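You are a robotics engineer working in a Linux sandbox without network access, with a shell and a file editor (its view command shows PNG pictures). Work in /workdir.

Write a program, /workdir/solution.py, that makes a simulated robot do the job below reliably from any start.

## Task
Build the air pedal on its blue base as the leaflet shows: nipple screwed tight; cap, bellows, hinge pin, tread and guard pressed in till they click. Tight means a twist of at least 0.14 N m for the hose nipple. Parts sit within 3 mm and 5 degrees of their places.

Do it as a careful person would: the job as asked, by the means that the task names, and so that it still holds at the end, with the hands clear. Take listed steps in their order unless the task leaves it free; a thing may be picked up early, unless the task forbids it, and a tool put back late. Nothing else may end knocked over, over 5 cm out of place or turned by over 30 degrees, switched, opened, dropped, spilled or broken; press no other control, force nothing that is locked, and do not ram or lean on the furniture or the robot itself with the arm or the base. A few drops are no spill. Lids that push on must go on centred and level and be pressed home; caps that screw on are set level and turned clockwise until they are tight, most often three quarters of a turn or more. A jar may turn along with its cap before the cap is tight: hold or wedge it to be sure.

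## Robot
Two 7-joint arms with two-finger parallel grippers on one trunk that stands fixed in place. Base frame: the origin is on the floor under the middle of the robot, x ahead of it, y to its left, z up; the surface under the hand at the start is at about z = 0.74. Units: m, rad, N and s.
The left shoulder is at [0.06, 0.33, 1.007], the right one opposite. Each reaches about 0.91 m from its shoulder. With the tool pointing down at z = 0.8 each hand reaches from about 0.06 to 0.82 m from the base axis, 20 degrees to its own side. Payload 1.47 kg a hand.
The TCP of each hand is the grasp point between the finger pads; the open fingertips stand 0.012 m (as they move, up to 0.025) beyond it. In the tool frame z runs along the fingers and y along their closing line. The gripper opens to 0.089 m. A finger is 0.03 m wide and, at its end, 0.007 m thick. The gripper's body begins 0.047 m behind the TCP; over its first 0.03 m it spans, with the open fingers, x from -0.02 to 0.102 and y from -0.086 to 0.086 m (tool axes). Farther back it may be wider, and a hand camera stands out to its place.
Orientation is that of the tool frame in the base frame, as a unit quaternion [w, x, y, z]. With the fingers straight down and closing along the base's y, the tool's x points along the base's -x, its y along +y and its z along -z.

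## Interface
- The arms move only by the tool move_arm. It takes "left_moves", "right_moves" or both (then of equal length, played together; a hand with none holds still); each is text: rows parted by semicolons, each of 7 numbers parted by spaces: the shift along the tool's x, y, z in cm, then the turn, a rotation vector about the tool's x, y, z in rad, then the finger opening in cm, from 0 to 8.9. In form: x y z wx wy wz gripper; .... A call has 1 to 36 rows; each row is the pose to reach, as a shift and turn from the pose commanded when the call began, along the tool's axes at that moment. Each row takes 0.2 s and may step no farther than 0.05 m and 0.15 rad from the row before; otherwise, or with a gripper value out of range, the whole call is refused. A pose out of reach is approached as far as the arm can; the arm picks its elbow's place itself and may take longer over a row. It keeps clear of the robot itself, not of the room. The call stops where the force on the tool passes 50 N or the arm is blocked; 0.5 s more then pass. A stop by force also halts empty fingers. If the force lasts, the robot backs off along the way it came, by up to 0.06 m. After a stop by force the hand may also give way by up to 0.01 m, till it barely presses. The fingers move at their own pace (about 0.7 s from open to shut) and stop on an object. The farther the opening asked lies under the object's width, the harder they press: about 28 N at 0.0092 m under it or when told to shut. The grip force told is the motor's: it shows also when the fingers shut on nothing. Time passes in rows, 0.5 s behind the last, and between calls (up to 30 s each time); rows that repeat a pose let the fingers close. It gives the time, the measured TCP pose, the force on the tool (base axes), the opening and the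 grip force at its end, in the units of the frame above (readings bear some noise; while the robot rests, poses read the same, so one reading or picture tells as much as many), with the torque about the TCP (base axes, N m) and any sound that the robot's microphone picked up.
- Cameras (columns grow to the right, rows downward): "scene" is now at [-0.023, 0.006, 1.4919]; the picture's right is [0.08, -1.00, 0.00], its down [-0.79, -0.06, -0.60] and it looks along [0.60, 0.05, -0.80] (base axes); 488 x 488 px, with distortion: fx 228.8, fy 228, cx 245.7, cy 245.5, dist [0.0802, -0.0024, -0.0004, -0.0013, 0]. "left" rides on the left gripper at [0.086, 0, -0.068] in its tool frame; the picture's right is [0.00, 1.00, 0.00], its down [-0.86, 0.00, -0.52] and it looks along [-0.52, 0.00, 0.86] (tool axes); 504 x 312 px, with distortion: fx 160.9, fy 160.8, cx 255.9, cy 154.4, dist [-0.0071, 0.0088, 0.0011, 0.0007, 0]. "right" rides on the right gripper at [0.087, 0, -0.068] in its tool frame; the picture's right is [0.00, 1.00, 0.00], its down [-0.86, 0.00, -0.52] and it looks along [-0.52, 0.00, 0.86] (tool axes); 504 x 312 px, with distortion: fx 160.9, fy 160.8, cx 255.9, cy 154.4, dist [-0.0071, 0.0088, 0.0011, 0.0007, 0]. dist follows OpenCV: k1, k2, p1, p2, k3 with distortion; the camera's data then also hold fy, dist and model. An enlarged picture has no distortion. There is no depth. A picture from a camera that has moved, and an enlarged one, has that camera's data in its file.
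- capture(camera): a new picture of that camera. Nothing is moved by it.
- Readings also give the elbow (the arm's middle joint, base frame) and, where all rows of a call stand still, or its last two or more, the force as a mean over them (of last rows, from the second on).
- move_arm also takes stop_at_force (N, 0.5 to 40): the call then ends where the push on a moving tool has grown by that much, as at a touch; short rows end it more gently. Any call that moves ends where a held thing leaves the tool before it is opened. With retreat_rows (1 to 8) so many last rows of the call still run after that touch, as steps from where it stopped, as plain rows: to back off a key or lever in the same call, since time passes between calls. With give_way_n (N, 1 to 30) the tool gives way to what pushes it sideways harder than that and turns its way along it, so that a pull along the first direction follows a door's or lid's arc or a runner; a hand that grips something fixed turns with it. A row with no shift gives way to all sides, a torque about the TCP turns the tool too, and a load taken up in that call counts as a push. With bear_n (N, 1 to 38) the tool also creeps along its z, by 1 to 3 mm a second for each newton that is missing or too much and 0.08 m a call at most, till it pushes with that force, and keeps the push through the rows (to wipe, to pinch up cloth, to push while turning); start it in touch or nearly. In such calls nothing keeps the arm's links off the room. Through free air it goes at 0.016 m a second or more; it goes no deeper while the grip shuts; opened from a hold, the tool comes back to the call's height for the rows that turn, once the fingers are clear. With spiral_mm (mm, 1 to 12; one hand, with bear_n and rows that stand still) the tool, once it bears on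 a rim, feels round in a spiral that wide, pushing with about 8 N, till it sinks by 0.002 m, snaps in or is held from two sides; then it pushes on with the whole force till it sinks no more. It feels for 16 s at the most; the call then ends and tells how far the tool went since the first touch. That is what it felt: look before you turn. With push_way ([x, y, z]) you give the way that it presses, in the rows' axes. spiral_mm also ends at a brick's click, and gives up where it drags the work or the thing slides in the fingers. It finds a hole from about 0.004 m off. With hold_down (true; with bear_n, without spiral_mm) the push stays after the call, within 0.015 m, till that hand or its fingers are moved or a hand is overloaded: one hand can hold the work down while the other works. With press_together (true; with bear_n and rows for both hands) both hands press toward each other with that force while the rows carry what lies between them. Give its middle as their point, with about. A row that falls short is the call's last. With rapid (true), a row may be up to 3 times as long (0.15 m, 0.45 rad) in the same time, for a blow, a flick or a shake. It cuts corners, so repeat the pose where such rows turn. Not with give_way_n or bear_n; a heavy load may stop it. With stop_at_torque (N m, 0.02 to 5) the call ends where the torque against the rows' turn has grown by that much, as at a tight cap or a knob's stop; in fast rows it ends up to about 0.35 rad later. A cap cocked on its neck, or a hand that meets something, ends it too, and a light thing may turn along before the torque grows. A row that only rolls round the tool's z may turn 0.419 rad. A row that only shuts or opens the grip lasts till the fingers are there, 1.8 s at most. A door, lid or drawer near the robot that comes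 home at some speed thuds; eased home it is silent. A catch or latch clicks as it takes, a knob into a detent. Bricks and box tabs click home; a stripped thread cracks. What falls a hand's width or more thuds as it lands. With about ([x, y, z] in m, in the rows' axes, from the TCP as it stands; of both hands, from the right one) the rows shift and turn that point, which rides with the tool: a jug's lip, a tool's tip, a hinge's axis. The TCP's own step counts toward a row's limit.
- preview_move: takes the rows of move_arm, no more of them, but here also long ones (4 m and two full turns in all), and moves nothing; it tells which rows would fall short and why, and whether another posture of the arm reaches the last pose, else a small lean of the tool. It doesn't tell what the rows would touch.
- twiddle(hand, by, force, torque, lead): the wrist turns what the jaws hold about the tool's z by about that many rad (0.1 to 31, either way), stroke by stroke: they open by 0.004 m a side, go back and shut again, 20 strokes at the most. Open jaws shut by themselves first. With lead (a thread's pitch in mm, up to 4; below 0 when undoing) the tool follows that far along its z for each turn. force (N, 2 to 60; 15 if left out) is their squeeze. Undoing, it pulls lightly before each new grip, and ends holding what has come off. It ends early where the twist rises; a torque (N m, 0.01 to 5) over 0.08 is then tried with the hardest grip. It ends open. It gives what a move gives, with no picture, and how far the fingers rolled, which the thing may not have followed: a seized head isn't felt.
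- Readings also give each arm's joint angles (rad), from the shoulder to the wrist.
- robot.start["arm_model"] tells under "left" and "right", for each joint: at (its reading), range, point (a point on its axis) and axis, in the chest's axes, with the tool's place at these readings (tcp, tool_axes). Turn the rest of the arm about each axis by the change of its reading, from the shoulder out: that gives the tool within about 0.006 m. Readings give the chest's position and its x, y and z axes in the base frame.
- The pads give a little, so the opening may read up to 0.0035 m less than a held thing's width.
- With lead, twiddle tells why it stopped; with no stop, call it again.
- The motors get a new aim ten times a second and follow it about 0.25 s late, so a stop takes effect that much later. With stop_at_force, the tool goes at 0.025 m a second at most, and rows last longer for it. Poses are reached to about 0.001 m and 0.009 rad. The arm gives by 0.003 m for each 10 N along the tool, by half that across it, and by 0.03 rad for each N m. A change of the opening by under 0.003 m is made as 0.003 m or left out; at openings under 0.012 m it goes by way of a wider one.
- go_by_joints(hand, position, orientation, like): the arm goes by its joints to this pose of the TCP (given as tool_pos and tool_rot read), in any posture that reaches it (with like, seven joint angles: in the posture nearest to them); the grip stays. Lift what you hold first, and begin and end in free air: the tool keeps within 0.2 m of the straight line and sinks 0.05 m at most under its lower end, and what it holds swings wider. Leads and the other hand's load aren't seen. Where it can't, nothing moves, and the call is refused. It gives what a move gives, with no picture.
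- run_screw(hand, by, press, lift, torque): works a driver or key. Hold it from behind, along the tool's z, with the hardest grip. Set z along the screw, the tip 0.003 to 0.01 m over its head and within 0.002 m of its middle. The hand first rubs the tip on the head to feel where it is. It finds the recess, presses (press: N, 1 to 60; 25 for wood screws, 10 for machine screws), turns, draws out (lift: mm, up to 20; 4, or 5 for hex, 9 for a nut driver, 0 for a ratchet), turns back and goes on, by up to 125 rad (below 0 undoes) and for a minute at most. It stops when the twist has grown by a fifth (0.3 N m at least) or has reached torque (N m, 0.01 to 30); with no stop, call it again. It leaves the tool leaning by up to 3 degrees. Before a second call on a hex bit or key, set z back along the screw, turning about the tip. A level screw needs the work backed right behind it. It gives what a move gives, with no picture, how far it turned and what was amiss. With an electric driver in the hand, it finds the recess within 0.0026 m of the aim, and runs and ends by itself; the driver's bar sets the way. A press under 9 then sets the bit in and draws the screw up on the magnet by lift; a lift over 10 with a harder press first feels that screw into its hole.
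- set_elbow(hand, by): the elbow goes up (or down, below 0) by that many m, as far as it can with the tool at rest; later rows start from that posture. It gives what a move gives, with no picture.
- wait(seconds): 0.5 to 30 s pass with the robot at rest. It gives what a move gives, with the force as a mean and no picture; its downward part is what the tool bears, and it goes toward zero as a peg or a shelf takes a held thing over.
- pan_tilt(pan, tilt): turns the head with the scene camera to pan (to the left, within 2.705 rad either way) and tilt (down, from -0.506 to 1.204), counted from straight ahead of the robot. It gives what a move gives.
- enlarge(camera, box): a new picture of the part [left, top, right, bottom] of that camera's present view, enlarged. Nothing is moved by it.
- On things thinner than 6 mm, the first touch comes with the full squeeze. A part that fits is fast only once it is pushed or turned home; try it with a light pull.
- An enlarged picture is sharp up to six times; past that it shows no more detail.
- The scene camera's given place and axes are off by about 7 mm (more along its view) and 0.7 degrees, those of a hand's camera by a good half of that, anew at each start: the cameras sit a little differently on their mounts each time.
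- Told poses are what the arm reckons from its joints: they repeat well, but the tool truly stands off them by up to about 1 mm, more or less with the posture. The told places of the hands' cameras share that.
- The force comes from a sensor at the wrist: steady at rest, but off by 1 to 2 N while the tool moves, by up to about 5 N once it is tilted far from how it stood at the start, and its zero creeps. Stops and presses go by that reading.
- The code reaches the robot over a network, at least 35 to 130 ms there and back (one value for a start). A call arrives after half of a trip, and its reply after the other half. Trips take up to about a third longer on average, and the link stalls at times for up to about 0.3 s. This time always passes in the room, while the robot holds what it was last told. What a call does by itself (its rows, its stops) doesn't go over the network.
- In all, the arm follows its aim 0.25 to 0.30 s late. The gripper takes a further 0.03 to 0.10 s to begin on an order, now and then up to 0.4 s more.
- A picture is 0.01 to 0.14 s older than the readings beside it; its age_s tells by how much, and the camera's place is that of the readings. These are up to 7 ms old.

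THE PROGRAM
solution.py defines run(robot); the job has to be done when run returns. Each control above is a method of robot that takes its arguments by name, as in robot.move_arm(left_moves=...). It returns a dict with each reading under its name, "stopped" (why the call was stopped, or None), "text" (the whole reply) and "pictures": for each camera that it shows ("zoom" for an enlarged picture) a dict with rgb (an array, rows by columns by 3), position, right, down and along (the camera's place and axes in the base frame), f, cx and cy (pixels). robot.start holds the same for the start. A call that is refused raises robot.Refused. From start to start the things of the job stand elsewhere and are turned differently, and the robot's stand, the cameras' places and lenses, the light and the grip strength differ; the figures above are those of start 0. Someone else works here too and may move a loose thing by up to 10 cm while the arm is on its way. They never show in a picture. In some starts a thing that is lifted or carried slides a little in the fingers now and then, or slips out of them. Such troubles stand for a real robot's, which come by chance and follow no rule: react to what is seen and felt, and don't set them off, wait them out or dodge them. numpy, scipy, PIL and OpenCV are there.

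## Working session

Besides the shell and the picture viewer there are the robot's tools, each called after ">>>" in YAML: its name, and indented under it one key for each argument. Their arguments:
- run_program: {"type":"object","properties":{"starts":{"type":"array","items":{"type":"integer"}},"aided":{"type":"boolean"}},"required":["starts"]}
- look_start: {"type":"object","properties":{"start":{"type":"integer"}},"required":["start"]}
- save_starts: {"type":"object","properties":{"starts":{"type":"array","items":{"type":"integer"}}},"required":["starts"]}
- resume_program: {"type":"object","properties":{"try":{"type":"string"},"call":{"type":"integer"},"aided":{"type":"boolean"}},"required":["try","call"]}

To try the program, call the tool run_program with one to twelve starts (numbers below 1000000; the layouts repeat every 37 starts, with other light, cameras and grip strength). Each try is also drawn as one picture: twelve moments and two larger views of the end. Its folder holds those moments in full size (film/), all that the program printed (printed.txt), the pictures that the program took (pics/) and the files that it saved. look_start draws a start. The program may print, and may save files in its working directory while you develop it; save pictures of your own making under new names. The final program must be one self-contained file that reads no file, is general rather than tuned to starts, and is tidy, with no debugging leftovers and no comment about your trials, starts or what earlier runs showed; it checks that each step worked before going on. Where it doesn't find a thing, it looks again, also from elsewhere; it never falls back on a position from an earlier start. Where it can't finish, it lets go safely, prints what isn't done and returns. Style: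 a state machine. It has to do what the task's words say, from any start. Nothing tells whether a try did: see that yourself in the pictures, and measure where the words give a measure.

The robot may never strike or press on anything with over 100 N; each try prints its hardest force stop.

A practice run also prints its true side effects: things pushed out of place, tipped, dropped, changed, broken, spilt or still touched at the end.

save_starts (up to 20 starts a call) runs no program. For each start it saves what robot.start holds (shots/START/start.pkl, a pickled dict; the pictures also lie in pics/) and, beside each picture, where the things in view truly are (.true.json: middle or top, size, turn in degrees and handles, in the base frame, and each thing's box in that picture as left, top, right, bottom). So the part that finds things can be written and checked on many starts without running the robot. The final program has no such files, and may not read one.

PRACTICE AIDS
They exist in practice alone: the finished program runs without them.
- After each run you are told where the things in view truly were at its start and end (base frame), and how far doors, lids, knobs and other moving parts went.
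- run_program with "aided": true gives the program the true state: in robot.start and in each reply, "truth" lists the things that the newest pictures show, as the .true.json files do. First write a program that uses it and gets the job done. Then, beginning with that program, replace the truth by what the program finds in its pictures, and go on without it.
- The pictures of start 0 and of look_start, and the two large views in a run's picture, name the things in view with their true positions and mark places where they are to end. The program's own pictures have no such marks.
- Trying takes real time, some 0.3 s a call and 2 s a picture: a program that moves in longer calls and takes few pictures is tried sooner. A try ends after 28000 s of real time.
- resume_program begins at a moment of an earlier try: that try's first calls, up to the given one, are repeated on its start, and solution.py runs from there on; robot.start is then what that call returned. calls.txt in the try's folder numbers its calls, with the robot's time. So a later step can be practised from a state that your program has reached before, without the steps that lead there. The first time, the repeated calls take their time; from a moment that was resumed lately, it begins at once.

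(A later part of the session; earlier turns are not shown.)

```bash
cd /workdir; ls src dev; wc -l src/*; cat src/h_job.py
```

```text
dev:
c1.py
clean_v1.py
e1.py
e2.py
e3.py
e4.py
e5.py
e6.py
ed.py
hv.py
ld.py
lg.sh
lib0.py
look.py
mk.sh
mkres.py
mont.py
mounts.pkl
names.py
open.py
ov.py
pf2.py
pfit.py
planall.py
pm.py
rt.py
show.sh
st.py
stress.py
sv.py
tail.py
truthpose.py
verify.py
vt.py
x0.py
x1.py
x2.py
x3.py
x4.py
x5.py
x6.py
x7.py
x8.py
x9.py
z_debug.py
z_resume.tmpl

src:
a_geom.py
b_shapes.py
c_arm.py
d_plan.py
e_camera.py
f_sight.py
g_survey.py
h_job.py
   359 src/a_geom.py
   122 src/b_shapes.py
   202 src/c_arm.py
   535 src/d_plan.py
    31 src/e_camera.py
   209 src/f_sight.py
   269 src/g_survey.py
   490 src/h_job.py
  2217 total


# ----------------------------------------------------------------------------
# The job, as a state machine
# ----------------------------------------------------------------------------

State = enum.Enum('State', 'ORIENT SURVEY SEARCH SHOVE TAKE PUT_DOWN SEAT FASTEN CONFIRM RECOVER FINISH GIVE_UP END')

SETBACKS_PER_STEP, STATES_PER_STEP = 12, 90
TIGHT, TIGHT_ENOUGH = 0.23, 0.18
FIRM_PUSH = 36
FEEL = collections.defaultdict(lambda: 4, pin=8, guard=9)
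TIP_OPENING = collections.defaultdict(lambda: 0.013, cap=0.0, pin=0.0)
# A part has gone in if it stops within so many mm of where it should hang.
ROOM = {'nipple': 2.5, 'cap': 4, 'bellows': 3.5, 'spring': 5, 'treadle': 5, 'pin': 4, 'tread': 0.8, 'guard': 5}
# Where to try in turn, away from the camera and across its view, and how much more room is then granted (mm).
PROBES = ((0, 0, 0), (0, 0, 0), (1.7, 0, 0), (-1.7, 0, 0), (0, 1.5, 0), (0, -1.5, 0), (3.4, 0, 0), (-3.4, 0, 0),
          (0, 0, 1.5))


class Job:
    """Each state is a method that returns the next state, or raises Setback."""

    def __init__(self, robot):
        self.robot, self.bench = robot, Bench()
        self.arms = self.left, self.right = Arm(robot, 'left'), Arm(robot, 'right')
        self.eyes = {arm: Camera(robot, arm.side, robot.start['pictures'][arm.side], arm) for arm in self.arms}
        self.survey = None
        self.done = 0
        self.begin_step()

    def begin_step(self):
        self.part, self.arm, self.origin, self.stopover = None, self.left, None, None
        self.visits = collections.Counter()
        self.misses = self.fastenings = 0
        self.fastened = False
        self.clicks = self.left.clicks + self.right.clicks
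        self.bench.shunned = []

    def run(self):
        state = State.ORIENT
        while state is not State.END:
            self.visits[state] += 1
            if self.visits[State.RECOVER] > SETBACKS_PER_STEP or sum(self.visits.values()) > STATES_PER_STEP:
                state = State.GIVE_UP
            try:
                state = getattr(self, state.name.lower() + '_state')()
            except Setback as setback:
                print('%s: %s' % (state.name, setback))
                state = State.RECOVER

    # What the step at hand asks for

    @property
    def step(self):
        return STEPS[self.done]

    @property
    def way(self):
        return rot_z(heading(self.bench.base.pose[:3, 0])) @ self.step.way

    @property
    def rise(self):
        return -self.way * (self.step.clear + (5 if self.step.kind == 'pin' else 35)) * MM

    def seat(self, short=0.0):
        """Where the part goes, or that pose some mm short of it. The tread goes where the treadle's holes are."""
        ground = self.bench.base.pose
        if self.step.kind == 'tread':
            ground = self.bench.all('treadle')[0].pose @ inv(SEAT_OF['treadle'])
        return shifted(ground @ self.step.seat, -self.way * short * MM)

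    def short_of_seat(self):
        """How far (mm) the part still has to go."""
        return (like(self.part.kind, self.seat(), self.part.pose) - self.part.pose)[:3, 3] @ self.way / MM

    def clicked(self):
        return self.left.clicks + self.right.clicks > self.clicks

    def loose_parts(self):
        return [thing for thing in self.bench.all(self.step.kind) if not thing.fitted]

    # Small skills

    def bring(self, arm, pose, opening=None):
        """Takes one arm to a pose and lets it come to rest; the other one keeps out of the way."""
        self.bench.park(self.right if arm is self.left else self.left)
        self.arm = arm
        self.bench.travel(arm, pose)
        arm.play([arm.aim] * 2, opening)

    def look(self, *points, margin=0.02):
        return self.eyes[self.arm].look(np.vstack(points), margin)

    def overlook(self, arm, point, distance=0.2):
        """Brings a hand's camera over a point."""
        side = 1 if arm is self.left else -1
        self.bring(arm, self.bench.outlook(arm, point, side * rad([65, 110, 20, 155]), distance), WIDEST)

    def check_load(self):
        if not self.arm.holding():
            raise Setback('the %s has slipped out' % self.part.kind)

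    @contextlib.contextmanager
    def risking(self, *tools):
        """If the block meets a setback other than a slip, later plans avoid these poses of the tool."""
        try:
            yield
        except Setback:
            if not self.arm.load or self.arm.holding():
                self.bench.shunned += tools
            raise

    def let_go(self):
        arm = self.arm
        wide = spread_for(arm.opening)
        arm.load = None
        arm.grip(wide)
        arm.line(backed(arm.aim, HOVER), pace=0.015, dwell=2)

    def brace(self):
        """Stands the left fingers behind the far lug, one on each side of where the pin comes out."""
        bench, way = self.bench, self.way
        point = carry(bench.base.pose, np.array([HINGE[0], 37, HINGE[1] - 4]) * MM)
        arm, pose = bench.tips_at([self.left], bench.base, point, -way, 0.013)
        arm.grip(0.013)
        bench.travel(arm, shifted(pose, 0.04 * UP + 0.02 * way))
        if not arm.line(shifted(pose, 0.006 * way), pace=0.005, stop_at_force=6):
            raise Setback('something is in the way behind the lug')
        arm.line(pose, pace=0.003, dwell=1)
        return arm

    def unbrace(self):
        self.left.line(shifted(self.left.pose, 0.012 * self.way), pace=0.01)
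        self.bench.park(self.left)

    def press(self):
        """Presses the part along its way with the fingertips till it clicks."""
        bench, part, way = self.bench, self.part, self.way
        braced, opening = part.kind == 'pin', TIP_OPENING[part.kind]
        arms = [self.right] if braced else sorted(self.arms, key=lambda arm: arm is not self.arm)

        def spot():
            return carry(self.seat(self.step.hang + 4), (0, 0, part.shape.corners[:, 2].max()))
        arm, pose = bench.tips_at(arms, part, spot(), way, opening)
        planned = spot()
        arm.grip(opening)
        self.bring(arm, shifted(pose, 0.025 * UP - 0.01 * way))
        trim_base(self.look(part.corners, margin=0.055), bench)
        if not arm.steer(shifted(pose, spot() - planned), pace=0.005, dwell=1, stop_at_force=6):
            raise Setback('the %s stands higher than it should' % part.kind)
        backstop = self.brace() if braced else None
        start = arm.aim
        arm.push(way, 0.03, FIRM_PUSH, 0.0025, backstop)
        self.relax(arm, backstop)
        arm.line(shifted(start, 0.025 * UP - 0.01 * way), pace=0.015, dwell=2)
        return self.clicked()

    def relax(self, arm, backstop):
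        """Ends a push; against a backstop both hands give up their share of it by turns."""
        if backstop:
            arm.line(between(arm.aim, arm.pose, 0.5), pace=0.01)
            backstop.ease()
        arm.ease()
        if backstop:
            self.unbrace()

    def screw(self):
        """Turns the part clockwise, stroke by stroke, till the wrist reads that it is tight."""
        bench, part = self.bench, self.part
        arm, first, sweep = bench.stroke(sorted(self.arms, key=lambda arm: arm is not self.arm), part, self.seat())
        hold = inv(self.seat()) @ first
        arm.grip(KNURL_OPEN)
        self.bring(arm, backed(first, 0.05))
        trim_base(self.look(part.corners, margin=0.055), bench)
        centre, first = self.seat()[:3, 3], self.seat() @ hold
        shut = KNURL.width * MM - SQUEEZE[part.kind]

        def at(turn):
            return shifted(turned(first, -turn * UP, centre), -0.0003 * turn * UP)

        def regrip():
            turn = -rotvec(arm.aim[:3, :3] @ first[:3, :3].T)[2]
            back = [at(t) for t in np.linspace(turn, 0, int(abs(turn) / 0.4) + 2)]
            arm.play([arm.aim] + back + [first] * 2, [KNURL_OPEN] * (len(back) + 2) + [shut], rapid=True)
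            if abs(arm.opening - KNURL.width * MM) > 0.003:
                raise Setback('the fingers have missed the knurl')

        def tighten():
            regrip()
            slack = arm.twist(centre)
            for turn in rad(np.arange(3, 46, 3)):
                arm.play([at(turn)] * 2)
                if arm.twist(centre) - slack > TIGHT:
                    break
            loaded = arm.twist(centre)
            arm.play([arm.aim] * 3, KNURL_OPEN)
            return loaded - arm.twist(centre)

        if not arm.steer(first, pace=0.005, dwell=1, stop_at_force=6):
            raise Setback('the fingers cannot get round the knurl')
        first, tight = arm.aim, False
        for turns in np.arange(0, 7, sweep / (2 * np.pi)):
            regrip()
            brisk = bool(turns < 2.5 and self.fastenings == 1)
            rows = [at(t) for t in np.linspace(0, sweep, int(sweep / (0.3 if brisk else 0.13)) + 2)[1:]]
            tight = not arm.play(rows, stop_at_torque=0.12, rapid=brisk) and tighten() > TIGHT_ENOUGH
            if tight:
                break
        arm.grip(KNURL_OPEN)
        arm.line(backed(arm.aim, 0.05), pace=0.015, dwell=2)
        return tight

    # The states

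    def orient_state(self):
        """Finds the base, and learns from it how each camera sits on its mount."""
        bench = self.bench
        self.survey = None
        for arm in self.arms:
            bench.park(arm)
        self.robot.pan_tilt(pan=(0, 0.15, -0.15)[self.visits[State.RECOVER] % 3], tilt=0.85)
        survey = Survey(Camera(self.robot, 'scene', self.robot.capture(camera='scene')['pictures']['scene']), bench)
        survey.landmarks()
        for arm, side in zip(self.arms, SIDES):
            views = []
            for yaw in (20, 110, 200):
                self.bring(arm, bench.outlook(arm, bench.base.middle, side * rad([yaw, yaw + 15])))
                views.append(self.look(bench.base.corners))
            self.eyes[arm].mount, fit = calibrate(views, bench.base.pose, 0.55)
            if fit.score < 0.5:
                raise Setback('the views of the base do not agree')
            bench.move_base(fit.pose)
            bench.park(arm)
        survey.camera.mount, fit = calibrate([survey.camera.look(bench.base.corners, 0.04)], bench.base.pose, 1, True)
        if fit.score < 0.5:
            raise Setback('the scene camera does not agree with the hands')
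        survey.landmarks()
        self.survey = survey
        self.begin_step()
        return State.SURVEY

    def survey_state(self):
        """Looks over the bench, and decides how to go on."""
        for arm in self.arms:
            self.bench.park(arm)
        if self.done == len(STEPS):
            return State.FINISH
        self.survey.update()
        if self.part and self.part.fitted:
            return State.CONFIRM
        return State.TAKE if self.loose_parts() and self.misses < 2 else State.SEARCH

    def search_state(self):
        """Looks for the part from above with the hands' cameras."""
        bench, kind = self.bench, self.step.kind
        bench.forget(*self.loose_parts())
        self.misses = 0
        for arm, x, y in itertools.product(self.arms[::-1], (0.74, 0.48), (0.08, 0.28)):
            spot = np.array([x, bench.base.pose[1, 3] + (y if arm is self.left else -y), TABLE])
            with contextlib.suppress(Setback):
                self.overlook(arm, spot, 0.3)
                if find(self.eyes[arm], self.look(spot, margin=0.17), kind, bench):
                    return State.TAKE
        raise Setback('the %s is nowhere in sight' % kind)

    def choose(self):
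        """The loose part that is easiest to fit, and the plan for it."""
        placing = [self.right] if self.step.kind == 'pin' else self.arms
        plans = []
        for thing in self.loose_parts():
            thing.pose = squared(thing.kind, thing.pose)
            plans.append((thing, self.bench.plan(self.arms, thing, self.seat(self.step.hang), self.rise, placing)))
        return min(plans, key=lambda pair: pair[1].cost)

    def sight_part(self):
        """Measures the loose part with the camera of the hand that hovers over it. Returns the picture."""
        part = self.part
        view = self.look(part.corners, margin=0.025)
        fit = seek(view, part.kind, part.pose, 0.02, self.bench.besides(part))
        part.glimpse = None
        if fit.score < LIKELY:
            self.misses += 1
            raise Setback('the %s is not where it was' % part.kind)
        part.pose = like(part.kind, fit.pose, part.pose)
        return view

    def shove_state(self):
        """Looks closely at a part that is hard to get at; if it still is, slides it into the open."""
        bench, part = self.bench, self.part
        self.overlook(min(self.arms, key=lambda arm: np.linalg.norm(arm.chain.points[0] - part.middle)), part.middle)
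        self.sight_part()
        if self.choose()[1].cost < AWKWARD and self.visits[State.SHOVE] % 3:
            return State.TAKE
        shove = bench.shove(self.arms, part)
        if not shove:
            raise Setback('no hand can get at the ' + part.kind)
        arm, pose, slide = shove.arm, shove.pose, shove.slide
        bench.shunned.append(pose)
        arm.grip(0.0)
        self.bring(arm, shifted(pose, LIFT * UP))
        if arm.line(pose, pace=0.004, dwell=1, stop_at_force=5):
            arm.line(shifted(pose, slide + RUN_UP * unit(slide)), pace=0.004, stop_at_force=5)
            arm.line(shifted(arm.aim, -0.002 * unit(slide)))
        arm.line(shifted(arm.aim, LIFT * UP), pace=0.01)
        return State.SURVEY

    def take_state(self):
        """Hovers over the part, measures it twice on the way down, grips and lifts it."""
        bench = self.bench
        part, plan = self.choose()
        self.part, arm, planned, others = part, plan.arm, part.pose, bench.besides(part)
        if plan.cost > AWKWARD * (1 + self.visits[State.SHOVE] / 2):
            return State.SHOVE
        arm.grip(spread_for(plan.width))
        with self.risking(plan.tool):
            self.bring(arm, backed(plan.tool, HOVER))
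        views = [self.sight_part()]
        if apart(part.pose, planned)[1] > 0.6 or not bench.allows(arm, part, part.pose @ plan.hold, plan):
            return State.TAKE
        if not arm.line(backed(part.pose @ plan.hold, 0.03), pace=0.01, dwell=2, stop_at_force=6):
            raise Setback('something is in the way to the ' + part.kind)
        views.append(self.look(part.corners, margin=0.01))
        spread = leeway(part.kind, part.pose)
        if refine(views[1:], part.kind, part.pose, spread, others, 0.002).score < 0.35:
            raise Setback('the %s has been moved' % part.kind)
        part.pose = like(part.kind, refine(views, part.kind, part.pose, spread, others, 0.002).pose, planned)

        tool = part.pose @ plan.hold
        with self.risking(tool, plan.tool):
            arm.steer(backed(tool, 0.026))
            if not arm.steer(tool, pace=0.003, dwell=1, stop_at_force=5):
                if apart(arm.pose, tool)[0] > 0.004:
                    arm.line(backed(arm.aim, 0.04), pace=0.015)
                    raise Setback('the fingers met something short of the ' + part.kind)
                arm.line(shifted(arm.aim, 0.0015 * UP))
            arm.grip(max(0.0, plan.width - SQUEEZE[part.kind]))
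            if not arm.holding() or not -SOFT.get(part.kind, 0.003) < arm.opening - plan.width < 0.003:
                self.let_go()
                raise Setback('the fingers have missed the ' + part.kind)
        self.origin, self.stopover = part.pose, plan.stopover
        arm.take_up(part, plan.hold @ inv(tool) @ arm.pose, plan.width)
        arm.line(shifted(arm.aim, LIFT * UP), pace=0.015, dwell=1)
        self.check_load()
        return State.SEAT if plan.stopover is None else State.PUT_DOWN

    def put_down_state(self):
        """Lays the part down in the open or where it came from, to take it with another hold."""
        bench, arm, part = self.bench, self.arm, self.part
        planned = [] if self.stopover is None else [[self.stopover]]
        choices = (bench.drop_off(arm, places, LIFT * UP) for places in planned + [bench.free_places(part)])
        place = next((choice for choice in choices if choice is not None), self.origin)
        with self.risking(place @ arm.hold):
            self.bring(arm, shifted(place, LIFT * UP) @ arm.hold)
        self.check_load()
        if arm.line(shifted(place, 0.005 * UP) @ arm.hold, pace=0.005, dwell=1, stop_at_force=5):
            arm.push(-UP, 0.02, 2.5)
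        arm.ease()
        self.let_go()
        part.pose, self.stopover = place, None
        return State.TAKE if planned else State.SURVEY

    def align(self):
        """Measures the base and the held part in one picture. Returns the part's pose at the mouth of its seat."""
        bench, part = self.bench, self.part
        self.check_load()
        view = self.look(part.corners, carry(self.seat(), part.shape.corners), margin=0.055)
        fix_load(view, self.arm, bench)
        trim_base(view, bench)
        if part.kind == 'tread':
            treadle = bench.all('treadle')[0]
            fit = refine([view], 'treadle', bench.base.pose @ SEAT_OF['treadle'], HINGED, bench.besides(treadle), 0.003)
            treadle.pose = fit.pose
        return like(part.kind, self.seat(self.step.clear + 5), part.pose)

    def seat_state(self):
        """Carries the part over its seat, lines it up by eye, and feels it in."""
        bench, arm, part = self.bench, self.arm, self.part
        place = bench.drop_off(arm, [self.seat(self.step.hang)], self.rise)
        if place is None:
            return State.PUT_DOWN
        with self.risking(place @ arm.hold):
            self.bring(arm, shifted(place, self.rise + 0.04 * UP * (part.kind == 'pin')) @ arm.hold)
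            mouth = self.align()
            for _ in range(3):
                if not arm.steer(mouth @ arm.hold, pace=0.008, dwell=2, stop_at_force=6) and arm.holding():
                    raise Setback('something is in the way of the ' + part.kind)
                mouth = self.align()
                if np.linalg.norm(carry(mouth, part.shape.corners) - part.corners, axis=1).max() < 0.002:
                    break
            self.feel_in(mouth)
        self.let_go()
        part.fitted, self.fastenings = True, 0
        return State.CONFIRM

    def feel_in(self, mouth):
        """Lowers the held part from the mouth of its seat till it bears there, trying to all sides."""
        arm, part, step, way = self.arm, self.part, self.step, self.way
        backstop = self.brace() if part.kind == 'pin' else None
        across = unit(np.cross(way, part.middle - (arm.pose @ self.eyes[arm].seat)[:3, 3]))
        for a, b, grace in PROBES:
            arm.steer(shifted(mouth, (a * np.cross(across, way) + b * across) * MM) @ arm.hold, dwell=1)
            force = arm.push(way, (step.clear + 13) * MM, FEEL[part.kind], np.clip(step.clear / 8, 1.2, 3) * MM)
            self.check_load()
            above = self.short_of_seat() - step.hang
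            entered = self.clicked() or force >= FEEL[part.kind] and -6 < above < ROOM[part.kind] + grace
            if entered:
                break
            arm.ease()
            arm.line(shifted(arm.aim, -way * (step.clear + 5 - self.short_of_seat()) * MM), pace=0.006, dwell=1)
            mouth = self.align()
        if entered and backstop and not self.clicked():
            arm.push(way, 0.02, FIRM_PUSH - FEEL[part.kind], 0.002, backstop)
        self.relax(arm, backstop)
        if not entered:
            raise Setback('the %s does not go in' % part.kind)

    def sits(self):
        """Whether the camera of the hand shows the part on its seat."""
        bench, part = self.bench, self.part
        view = self.look(part.corners, margin=0.05)
        trim_base(view, bench)
        place = part.pose = like(part.kind, self.seat(0 if self.fastened else self.step.hang), part.pose)
        fit = refine([view], part.kind, place, SEATED, bench.besides(part), 0.003)
        off = np.linalg.norm(carry(fit.pose, part.shape.middle) - part.middle)
        return fit.score > 0.48 and off < 0.003 and apart(like(part.kind, fit.pose, place), place)[1] < rad(6)

    def confirm_state(self):
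        """Makes sure that the part sits where it should, and sees whether the step is done."""
        part, step = self.part, self.step
        snapped = step.fasten == 'press' and self.clicked()
        self.fastened = self.fastened or snapped or not step.fasten
        sits = snapped or np.linalg.norm(self.arm.pose[:3, 3] - part.middle) < 0.2 and self.sits()
        if not sits:
            self.overlook(self.arm, part.middle)
            sits = self.sits()
        if not sits or not self.fastened and self.fastenings >= 2:
            part.fitted, self.fastened = False, False
            raise Setback('the %s does not sit in its place' % part.kind)
        if not self.fastened:
            return State.FASTEN
        part.pose = like(part.kind, self.seat(), part.pose)
        print('fitted: the', part.kind)
        self.done += 1
        self.begin_step()
        return State.SURVEY

    def fasten_state(self):
        self.fastenings += 1
        self.fastened = self.screw() if self.step.fasten == 'screw' else self.press()
        return State.CONFIRM

    def recover_state(self):
        """Takes stock of what the hands hold, and gets them clear."""
        self.stopover = None
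        for arm in self.arms:
            arm.play([arm.aim])
            if arm.load and not arm.holding():
                self.bench.forget(arm.load)
                arm.load = self.part = None
            if not arm.load and arm.holding():
                arm.grip(spread_for(arm.opening))
            self.bench.stand_off(arm)
        if self.arm.load:
            return State.PUT_DOWN
        return State.SURVEY if self.survey else State.ORIENT

    def finish_state(self):
        print('The air pedal is built.')
        return State.END

    def give_up_state(self):
        """Lays down what is held, takes the hands away and says what is left to do."""
        for arm in self.arms:
            with contextlib.suppress(Setback):
                if arm.load:
                    self.stopover = None
                    self.put_down_state()
            with contextlib.suppress(Setback):
                if arm.holding():
                    arm.push(-UP, 0.3, 3, 0.005)
                    arm.load = None
                    arm.grip(spread_for(arm.opening))
                self.bench.park(arm)
        print('Not done:', ', '.join(step.kind for step in STEPS[self.done:]) or 'parking the hands')
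        return State.END


def run(robot):
    Job(robot).run()
```

```bash
cd /workdir; grep -v '^     ' runs/047_start100020/log.txt | grep -v 'true base' | cut -c1-220 | head -200
```

```text
ORIENT step 0 nipple  [calls 0 views 0 real 0s] l tilt 0 yaw 0 camv
   seek v1 scene base 0.87 at [602.2 4.0 761.6] moved [5.3 -1.6 -0.9][0.1 -0.1 -0.9]
    ~ true nipple [481.0 -269.0 752.0] yaw -28.0 tilt 90 
    ~ true nipple [481.0 -269.0 752.0] yaw -28.0 tilt 90 
    ~ true nipple [481.0 -269.0 752.0] yaw -28.0 tilt 90 
   calibrate left 0.78 mount [2.6 1.9 1.9][0.33 0.12 0.08] base [594.5 0.2 740.0]
    ~ true nipple [481.0 -269.0 752.0] yaw -28.0 tilt 90 
    ~ true nipple [481.0 -269.0 752.0] yaw -28.0 tilt 90 
    ~ true nipple [481.0 -269.0 752.0] yaw -28.0 tilt 90 
   calibrate right 0.77 mount [-3.2 -1.9 -3.3][0.09 -0.14 -0.06] base [593.7 -0.9 740.0]
   calibrate scene 0.79 mount [8.6 -2.6 -12.8][-0.41 -0.24 -0.87] base [593.7 -0.9 740.0]
   seek v10 scene base 0.88 at [594.9 -0.8 762.9] moved [2.3 -1.1 0.4][-0.1 -0.1 -0.1]
SURVEY step 0 nipple  [calls 18 views 11 real 75s] l tilt 0 yaw 89 camv
   base v11 scene [0.80] at [593.8 -0.9 739.9] -0.1 moved [-1.2 -0.0 -0.1][-0.1 -0.0 -0.0]
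   seek v13 scene board 0.85 at [663.4 -189.1 750.5] moved [6.0 0.1 -0.0][-0.0 -0.1 -5.5]
   seek v14 scene rest 0.86 at [539.8 234.4 747.9] moved [1.0 1.3 -0.1][0.0 0.0 -0.0]
   seek v15 scene guard 1.02 at [429.2 40.0 764.9] moved [-1.2 0.2 -0.1][-0.1 -0.3 5.1]
   seek v16 scene treadle 0.88 at [545.5 316.2 752.8] moved [1.4 -0.6 -0.2][-0.1 -0.1 -0.9]
   seek v17 scene tread 1.11 at [672.1 224.3 745.2] moved [2.3 0.6 -0.1][-0.1 0.2 4.7]
   seek v18 scene bellows 1.08 at [767.2 324.6 754.6] moved [1.7 -0.2 0.1][0.0 -0.0 0.0]
   seek v19 scene pin 0.93 at [632.0 -182.8 757.1] moved [-14.0 2.8 9.1][0.0 0.0 9.7]
   seek v20 scene nipple 0.92 at [480.4 -270.3 752.1] moved [1.0 0.2 0.0][-0.0 -0.0 2.2]
   seek v21 scene cap 1.22 at [426.8 -66.4 747.3] moved [0.3 -0.9 -0.0][0.0 -0.0 -176.2]
   seek v22 scene spring 1.24 at [491.7 -105.1 754.8] moved [1.0 0.3 0.0][-0.0 -0.0 0.0]
   seek v23 scene spring 1.22 at [641.0 -344.0 754.7] moved [-4.9 2.5 6.5][45.0 77.9 -0.0]
TAKE step 0 nipple  [calls 18 views 24 real 165s] l tilt 0 yaw 89 camv
   plan nipple right cost 0.77 w 24 tilt 33 yaw 152 camv 
    ~ true nipple [481.0 -269.0 752.0] yaw -28.0 tilt 90 mine [480.4 -270.3 752.1]
   seek v24 right nipple 1.01 at [481.3 -270.4 752.1] moved [0.9 -0.1 -0.1][0.0 0.0 -1.1]
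    ~ true nipple [424.0 -203.0 752.0] yaw -48.0 tilt 122 mine [481.3 -270.4 752.1]
   refine v25 take_state nipple 0.01 [0.9 1.4 -0.0][-0.0 -0.0 -0.3]
!! SETBACK the nipple has been moved
RECOVER step 0 nipple  [calls 22 views 26 real 193s] r tilt 33 yaw 151 camv
SURVEY step 0 nipple  [calls 24 views 26 real 195s] r tilt 33 yaw 151 camv
   base v26 scene [0.80] at [593.8 -0.9 739.9] -0.1 moved [-0.0 -0.0 0.0][0.0 -0.0 0.0]
   seek v28 scene nipple 0.00 
   seek v29 scene nipple 0.92 at [423.5 -203.8 751.5] moved [-0.5 2.1 -0.6][22.4 22.4 11.0]
TAKE step 0 nipple  [calls 25 views 30 real 215s] r tilt 0 yaw -89 camv
   plan nipple left cost 1.58 w 24 tilt 13 yaw 147 cam^ stopover [502.6 -205.8 752.2]
    ~ true nipple [424.0 -203.0 752.0] yaw -48.0 tilt 122 mine [423.5 -203.8 751.5]
   seek v30 left nipple 1.04 at [424.3 -203.4 751.8] moved [0.8 0.3 0.3][-0.7 0.5 -1.4]
    ~ true nipple [424.0 -203.0 752.0] yaw -48.0 tilt 122 mine [424.3 -203.4 751.8]
   refine v31 take_state nipple 0.88 [0.3 0.3 0.3][-0.1 -0.1 -0.0]
   refine v31 take_state nipple 0.81 [0.1 0.3 0.0][-0.1 0.0 -0.2]
!! SETBACK the nipple has slipped out
RECOVER step 0 nipple  [calls 34 views 32 real 243s] l tilt 13 yaw 146 cam^
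SURVEY step 0 nipple  [calls 36 views 32 real 246s] l tilt 13 yaw 146 cam^
   base v32 scene [0.80] at [593.8 -0.8 739.9] -0.1 moved [0.0 0.0 0.0][0.0 0.0 -0.0]
   seek v34 scene nipple 0.92 at [436.1 -194.7 751.5] moved [1.9 -2.1 -0.6][-43.9 -76.0 95.3]
TAKE step 0 nipple  [calls 38 views 35 real 265s] l tilt 0 yaw 90 camv
   plan nipple right cost 1.57 w 24 tilt 13 yaw 108 cam^ stopover [514.2 -217.4 752.2]
    ~ true nipple [437.0 -194.0 752.0] yaw 20.0 tilt 122 mine [436.1 -194.7 751.5]
   seek v35 right nipple 0.97 at [436.6 -194.6 751.8] moved [0.5 0.0 0.3][0.0 -0.1 0.1]
    ~ true nipple [437.0 -194.0 752.0] yaw 20.0 tilt 122 mine [436.6 -194.6 751.8]
   refine v36 take_state nipple 0.85 [0.1 -0.2 0.3][-0.1 -0.0 -0.0]
   refine v36 take_state nipple 0.84 [0.1 -0.1 0.2][-0.1 -0.0 -0.0]
PUT_DOWN step 0 nipple  [calls 47 views 37 real 302s] r tilt 13 yaw 108 cam^
   push depth 20.0 limit 2 -> went 4.6 side [0.1 0.2 0.0] force 2.8 clicks 0
TAKE step 0 nipple  [calls 57 views 37 real 329s] r tilt 45 yaw -59 cam^
   plan nipple left cost 0.76 w 24 tilt 46 yaw 119 cam^ 
    ~ true nipple [509.0 -211.0 752.0] yaw -150.0 tilt 90 mine [510.0 -210.0 752.2]
   seek v37 left nipple 0.92 at [508.9 -211.0 752.3] moved [-1.1 -1.0 0.1][-0.0 -0.0 -0.1]
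    ~ true nipple [509.0 -211.0 752.0] yaw -150.0 tilt 90 mine [508.9 -211.0 752.3]
   refine v38 take_state nipple 0.76 [0.1 0.2 0.1][-0.1 -0.1 -0.1]
   refine v38 take_state nipple 0.74 [0.1 0.2 0.1][-0.1 -0.1 -0.1]
SEAT step 0 nipple  [calls 67 views 39 real 356s] l tilt 46 yaw 119 cam^
!! SETBACK the left arm was stopped: stopped (left hand): the held thing left the tool; the commanded pose is now the measured one
RECOVER step 0 nipple  [calls 69 views 39 real 361s] l tilt 43 yaw 44 camv
SURVEY step 0 nipple  [calls 71 views 39 real 363s] l tilt 43 yaw 44 camv
   base v39 scene [0.81] at [593.8 -0.9 739.9] -0.1 moved [0.0 -0.0 0.0][-0.0 -0.0 0.0]
   seek v41 scene nipple 0.82 at [669.8 165.7 752.1] moved [-0.7 -0.5 -0.0][-0.0 0.0 -1.4]
TAKE step 0 nipple  [calls 72 views 42 real 377s] l tilt 0 yaw 89 camv
   plan nipple right cost 1.10 w 24 tilt 51 yaw -151 cam^ 
    ~ true nipple [670.0 167.0 752.0] yaw 120.0 tilt 90 mine [669.8 165.7 752.1]
   seek v42 right nipple 0.91 at [669.5 165.9 752.3] moved [-0.3 0.1 0.2][0.0 -0.0 1.0]
    ~ true nipple [670.0 167.0 752.0] yaw 120.0 tilt 90 mine [669.5 165.9 752.3]
   refine v43 take_state nipple 0.72 [-0.2 -0.1 0.4][0.0 -0.1 0.1]
   refine v43 take_state nipple 0.75 [-0.2 -0.1 0.4][0.1 -0.1 0.1]
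SEAT step 0 nipple  [calls 80 views 44 real 402s] r tilt 51 yaw -150 cam^
    ~ true nipple [673.0 -1.0 817.0] yaw -113.0 tilt 2 mine [672.5 -1.1 819.5]
   load v44 nipple 0.73/0.73 in tool [1.0 -0.5 1.0][0.1 0.2 -0.1]
   base v44 right [0.76] at [594.0 -0.8 739.9] -0.1 moved [0.2 -0.0 0.0][0.1 0.1 0.0]
    ~ true nipple [674.0 -1.0 785.0] yaw -113.0 tilt 2 mine [672.8 -1.0 785.5]
   load v45 nipple 0.67/0.80 in tool [-0.4 0.1 0.7][1.2 0.3 -1.0]
   base v45 right [0.73] at [594.1 -0.9 740.3] -0.1 moved [0.1 -0.1 0.3][0.0 0.0 0.0]
   push depth 22.0 limit 4 -> went 6.1 side [-0.5 0.8 0.0] force 4.2 clicks 0
   short 7.9 off [0.1 0.6 -0.0][0.1 -0.3 -0.0]
   short 6.9 off [-0.4 0.8 -0.0][0.2 -0.1 -0.0]
!! SETBACK the nipple has slipped out
RECOVER step 0 nipple  [calls 95 views 46 real 434s] r tilt 38 yaw -47 camv
SURVEY step 0 nipple  [calls 97 views 46 real 436s] r tilt 38 yaw -46 camv
   base v46 scene [0.77] at [594.1 -2.3 739.9] -1.0 moved [-0.1 -1.3 -0.4][-0.2 -0.2 -0.9]
   seek v48 scene nipple 0.73 at [669.1 -3.8 777.0] moved [-34.8 -1.0 24.8][35.7 -133.2 3.5]
   seek v49 scene nipple 0.34 at [836.0 -467.0 752.1] moved [4.1 -4.5 -0.0][-0.0 -0.0 -29.3]
   seek v50 scene nipple 0.00 
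   seek v51 scene nipple 0.29 at [491.0 204.8 760.1] moved [-7.7 -2.3 8.0][0.0 0.0 -3.9]
TAKE step 0 nipple  [calls 99 views 52 real 473s] r tilt 0 yaw -89 camv
   plan nipple left cost 0.49 w 24 tilt 35 yaw -166 cam^ 
    ~ true nipple [673.0 -2.0 776.0] yaw -113.0 tilt 0 mine [669.1 -3.8 777.0]
   seek v52 left nipple 0.71 at [672.1 -3.8 777.1] moved [3.0 0.0 0.1][1.4 0.4 1.6]
    ~ true nipple [673.0 -2.0 776.0] yaw -113.0 tilt 0 mine [672.1 -3.8 777.1]
   refine v53 take_state nipple 0.33 [-0.8 0.9 -0.0][1.2 0.4 1.4]
!! SETBACK the nipple has been moved
RECOVER step 0 nipple  [calls 104 views 54 real 503s] l tilt 35 yaw -165 cam^
SURVEY step 0 nipple  [calls 106 views 54 real 505s] l tilt 35 yaw -165 cam^
   base v54 scene [0.77] at [594.2 -2.3 739.9] -0.9 moved [0.1 -0.0 -0.0][0.0 -0.0 0.0]
   seek v56 scene nipple 0.73 at [669.0 -3.7 777.0] moved [-3.1 0.0 -0.1][-7.0 -1.2 -7.9]
   seek v57 scene nipple 0.71 at [669.0 -3.9 777.0] moved [-34.8 -1.2 24.8][35.7 -133.3 -0.7]
   seek v58 scene nipple 0.13 at [342.8 399.9 754.0] moved [1.3 14.3 1.9][-15.6 58.3 67.0]
   seek v59 scene nipple 0.36 at [835.3 -464.7 754.0] moved [6.7 6.4 1.8][46.5 26.8 57.5]
   seek v60 scene nipple 0.25 at [484.5 205.3 761.0] moved [-14.2 -1.9 8.9][43.3 -0.0 21.2]
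TAKE step 0 nipple  [calls 110 views 61 real 582s] l tilt 0 yaw 90 camv
   plan nipple left cost 0.47 w 24 tilt 36 yaw -177 cam^ 
    ~ true nipple [673.0 -2.0 776.0] yaw -113.0 tilt 0 mine [669.0 -3.7 777.0]
   seek v61 left nipple 0.73 at [673.7 -4.1 777.0] moved [4.7 -0.3 0.1][33.4 34.4 38.6]
TAKE step 0 nipple  [calls 114 views 62 real 604s] l tilt 36 yaw -178 cam^
   plan nipple right cost 0.53 w 24 tilt 72 yaw -90 cam^ 
    ~ true nipple [673.0 -2.0 776.0] yaw -113.0 tilt 0 mine [673.7 -4.1 777.0]
   seek v62 right nipple 0.78 at [672.7 -7.0 777.0] moved [-1.0 -3.0 -0.1][-0.3 -4.0 -4.4]
TAKE step 0 nipple  [calls 119 views 63 real 624s] r tilt 71 yaw -90 cam^
   plan nipple right cost 0.46 w 24 tilt 36 yaw 81 camv 
    ~ true nipple [673.0 -2.0 776.0] yaw -113.0 tilt 0 mine [672.7 -7.0 777.0]
   seek v63 right nipple 0.38 at [678.6 41.7 756.7] moved [5.9 48.7 -20.3][-20.3 2.1 -1.2]
!! SETBACK the nipple is not where it was
RECOVER step 0 nipple  [calls 123 views 64 real 642s] r tilt 36 yaw 81 camv
SURVEY step 0 nipple  [calls 125 views 64 real 647s] r tilt 36 yaw 81 camv
   base v64 scene [0.78] at [594.2 -2.2 739.9] -1.0 moved [-0.0 0.0 0.0][0.0 -0.0 -0.0]
   seek v66 scene nipple 0.74 at [668.9 -3.8 777.0] moved [-3.8 3.2 0.0][-24.2 -26.4 -33.1]
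   seek v67 scene nipple 0.72 at [669.0 -3.9 776.9] moved [-31.9 1.1 24.8][-57.1 -57.1 -77.5]
   seek v68 scene nipple 0.33 at [843.3 -480.6 752.2] moved [11.3 -18.2 0.0][2.9 1.7 179.8]
   seek v69 scene nipple 0.12 at [342.9 401.7 754.0] moved [1.3 16.1 1.9][-18.1 67.5 74.5]
   seek v70 scene nipple 0.30 at [491.1 204.9 760.1] moved [-7.7 -2.2 8.0][0.0 0.0 -4.0]
TAKE step 0 nipple  [calls 127 views 71 real 692s] r tilt 0 yaw -89 camv
   plan nipple left cost 0.49 w 24 tilt 36 yaw -166 cam^ 
    ~ true nipple [673.0 -2.0 776.0] yaw -113.0 tilt 0 mine [668.9 -3.8 777.0]
   seek v71 left nipple 0.72 at [672.2 -4.3 777.0] moved [3.3 -0.5 0.0][15.0 9.1 18.6]
    ~ true nipple [673.0 -2.0 776.0] yaw -113.0 tilt 0 mine [672.2 -4.3 777.0]
   refine v72 take_state nipple 0.47 [0.4 -0.3 -0.3][-1.0 -1.1 -1.7]
   refine v72 take_state nipple 0.44 [0.2 -0.1 -0.7][-0.8 -0.8 -1.2]
!! SETBACK the nipple has slipped out
RECOVER step 0 nipple  [calls 136 views 73 real 727s] l tilt 37 yaw -159 cam^
SURVEY step 0 nipple  [calls 138 views 73 real 729s] l tilt 37 yaw -159 cam^
   base v73 scene [0.78] at [600.5 -0.6 740.1] -0.1 moved [6.4 1.7 0.2][-0.0 0.0 0.8]
   seek v75 scene nipple 0.75 at [675.5 -0.9 776.9] moved [-31.4 -0.5 24.8][-48.5 -83.9 -74.7]
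   seek v76 scene nipple 0.12 at [343.2 400.0 754.0] moved [1.6 14.4 1.9][-15.5 57.9 66.6]
   seek v77 scene nipple 0.32 at [838.0 -468.7 752.1] moved [12.9 1.4 -0.0][-0.1 -0.0 -149.0]
TAKE step 0 nipple  [calls 140 views 78 real 758s] l tilt 0 yaw 90 camv
   plan nipple left cost 0.50 w 24 tilt 36 yaw -166 cam^ 
    ~ true nipple [680.0 1.0 776.0] yaw -117.0 tilt 0 mine [675.5 -0.9 776.9]
   seek v78 left nipple 0.71 at [678.8 0.0 776.6] moved [3.3 1.0 -0.3][2.1 0.6 2.4]
    ~ true nipple [680.0 1.0 776.0] yaw -117.0 tilt 0 mine [678.8 0.0 776.6]
   refine v79 take_state nipple 0.33 [-1.4 -0.3 -0.1][-1.6 -0.5 -1.9]
!! SETBACK the nipple has been moved
RECOVER step 0 nipple  [calls 145 views 80 real 785s] l tilt 35 yaw -165 cam^
SURVEY step 0 nipple  [calls 147 views 80 real 787s] l tilt 35 yaw -165 cam^
   base v80 scene [0.79] at [600.6 -0.6 740.0] -0.1 moved [0.1 0.0 -0.1][0.0 -0.0 0.0]
   seek v82 scene nipple 0.75 at [675.4 -0.8 776.9] moved [-3.3 -0.9 0.3][-3.0 -0.8 -3.4]
TAKE step 0 nipple  [calls 151 views 83 real 807s] l tilt 0 yaw 90 camv
   plan nipple left cost 0.50 w 24 tilt 35 yaw -167 cam^ 
    ~ true nipple [680.0 1.0 776.0] yaw -117.0 tilt 0 mine [675.4 -0.8 776.9]
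   seek v83 left nipple 0.71 at [678.7 -1.3 777.0] moved [3.2 -0.5 0.0][14.8 8.1 18.0]
    ~ true nipple [680.0 1.0 776.0] yaw -117.0 tilt 0 mine [678.7 -1.3 777.0]
   refine v84 take_state nipple 0.47 [0.5 -0.2 -0.3][-1.6 -1.5 -2.5]
   refine v84 take_state nipple 0.44 [0.3 -0.1 -0.8][-0.8 -0.8 -1.2]
SEAT step 0 nipple  [calls 160 views 85 real 844s] l tilt 36 yaw -161 cam^
!! SETBACK the left arm was stopped: stopped (left hand): the held thing left the tool; the commanded pose is now the measured one
RECOVER step 0 nipple  [calls 162 views 85 real 852s] l tilt 12 yaw 66 camv
SURVEY step 0 nipple  [calls 164 views 85 real 853s] l tilt 12 yaw 66 camv
   base v85 scene [0.48 0.77 0.29 0.77] at [617.8 -1.8 740.0] -1.5 moved [17.2 -1.2 0.0][-0.0 0.0 -1.3]
   seek v87 scene nipple 0.73 at [692.2 -4.1 777.0] moved [-33.4 0.6 24.8][-57.4 -57.4 -77.5]
   seek v88 scene nipple 0.13 at [343.1 399.9 754.0] moved [1.5 14.3 1.8][-15.6 58.1 66.8]
   seek v89 scene nipple 0.30 at [834.8 -465.1 754.0] moved [9.8 5.1 1.8][42.7 24.6 47.6]
   seek v90 scene nipple 0.21 at [607.8 -154.5 760.5] moved [-3.8 16.5 8.4][-128.6 -74.2 -1.6]
TAKE step 0 nipple  [calls 165 views 91 real 886s] l tilt 0 yaw 90 camv
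   plan nipple left cost 0.48 w 24 tilt 35 yaw -165 cam^ 
    ~ true nipple [697.0 -2.0 775.0] yaw 107.0 tilt 0 mine [692.2 -4.1 777.0]
   seek v91 left nipple 0.75 at [697.2 -2.9 777.8] moved [5.0 1.2 0.8][-7.5 26.6 -0.7]
    ~ true nipple [697.0 -2.0 775.0] yaw 107.0 tilt 0 mine [697.2 -2.9 777.8]
   refine v92 take_state nipple 0.66 [-0.5 0.2 -2.7][-3.9 11.5 -0.5]
   refine v92 take_state nipple 0.73 [-0.0 0.1 -2.3][-1.8 15.1 0.5]
!! SETBACK the fingers have missed the nipple
RECOVER step 0 nipple  [calls 175 views 93 real 918s] l tilt 1 yaw -165 camv
SURVEY step 0 nipple  [calls 177 views 93 real 920s] l tilt 1 yaw -165 camv
   base v93 scene [0.79] at [617.9 -1.8 739.9] -1.5 moved [0.1 0.0 -0.1][-0.0 0.0 0.0]
   seek v95 scene nipple 0.87 at [692.1 -3.8 779.8] moved [-5.0 -1.1 4.3][-2.3 4.3 -0.0]
TAKE step 0 nipple  [calls 179 views 96 real 931s] l tilt 0 yaw 89 camv
   plan nipple left cost 0.31 w 24 tilt 12 yaw 149 cam^ 
    ~ true nipple [697.0 -2.0 775.0] yaw 107.0 tilt 0 mine [692.1 -3.8 779.8]
   seek v96 left nipple 1.01 at [697.0 -2.7 775.3] moved [4.8 1.1 -4.5][-0.8 -0.7 -0.0]
    ~ true nipple [697.0 -2.0 775.0] yaw 107.0 tilt 0 mine [697.0 -2.7 775.3]
   refine v97 take_state nipple 0.82 [-0.0 -0.0 0.1][0.4 0.7 -0.0]
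   refine v97 take_state nipple 0.81 [0.0 -0.0 0.2][0.4 0.5 0.0]
SEAT step 0 nipple  [calls 187 views 98 real 958s] l tilt 12 yaw 149 cam^
    ~ true nipple [693.0 -4.0 809.0] yaw 91.0 tilt 11 mine [693.3 -4.2 810.6]
   load v98 nipple 0.46/0.61 in tool [-1.6 -0.8 3.1][0.8 -1.4 0.2]
   base v98 left [0.35] at [617.9 -1.8 739.9] -1.5 moved [0.0 0.0 0.0][0.0 0.0 0.0]
!! SETBACK the base is not where it was
RECOVER step 0 nipple  [calls 189 views 99 real 963s] l tilt 11 yaw 133 cam^
PUT_DOWN step 0 nipple  [calls 191 views 99 real 966s] l tilt 11 yaw 133 cam^
SURVEY step 0 nipple  [calls 197 views 99 real 977s] l tilt 14 yaw 149 cam^
```

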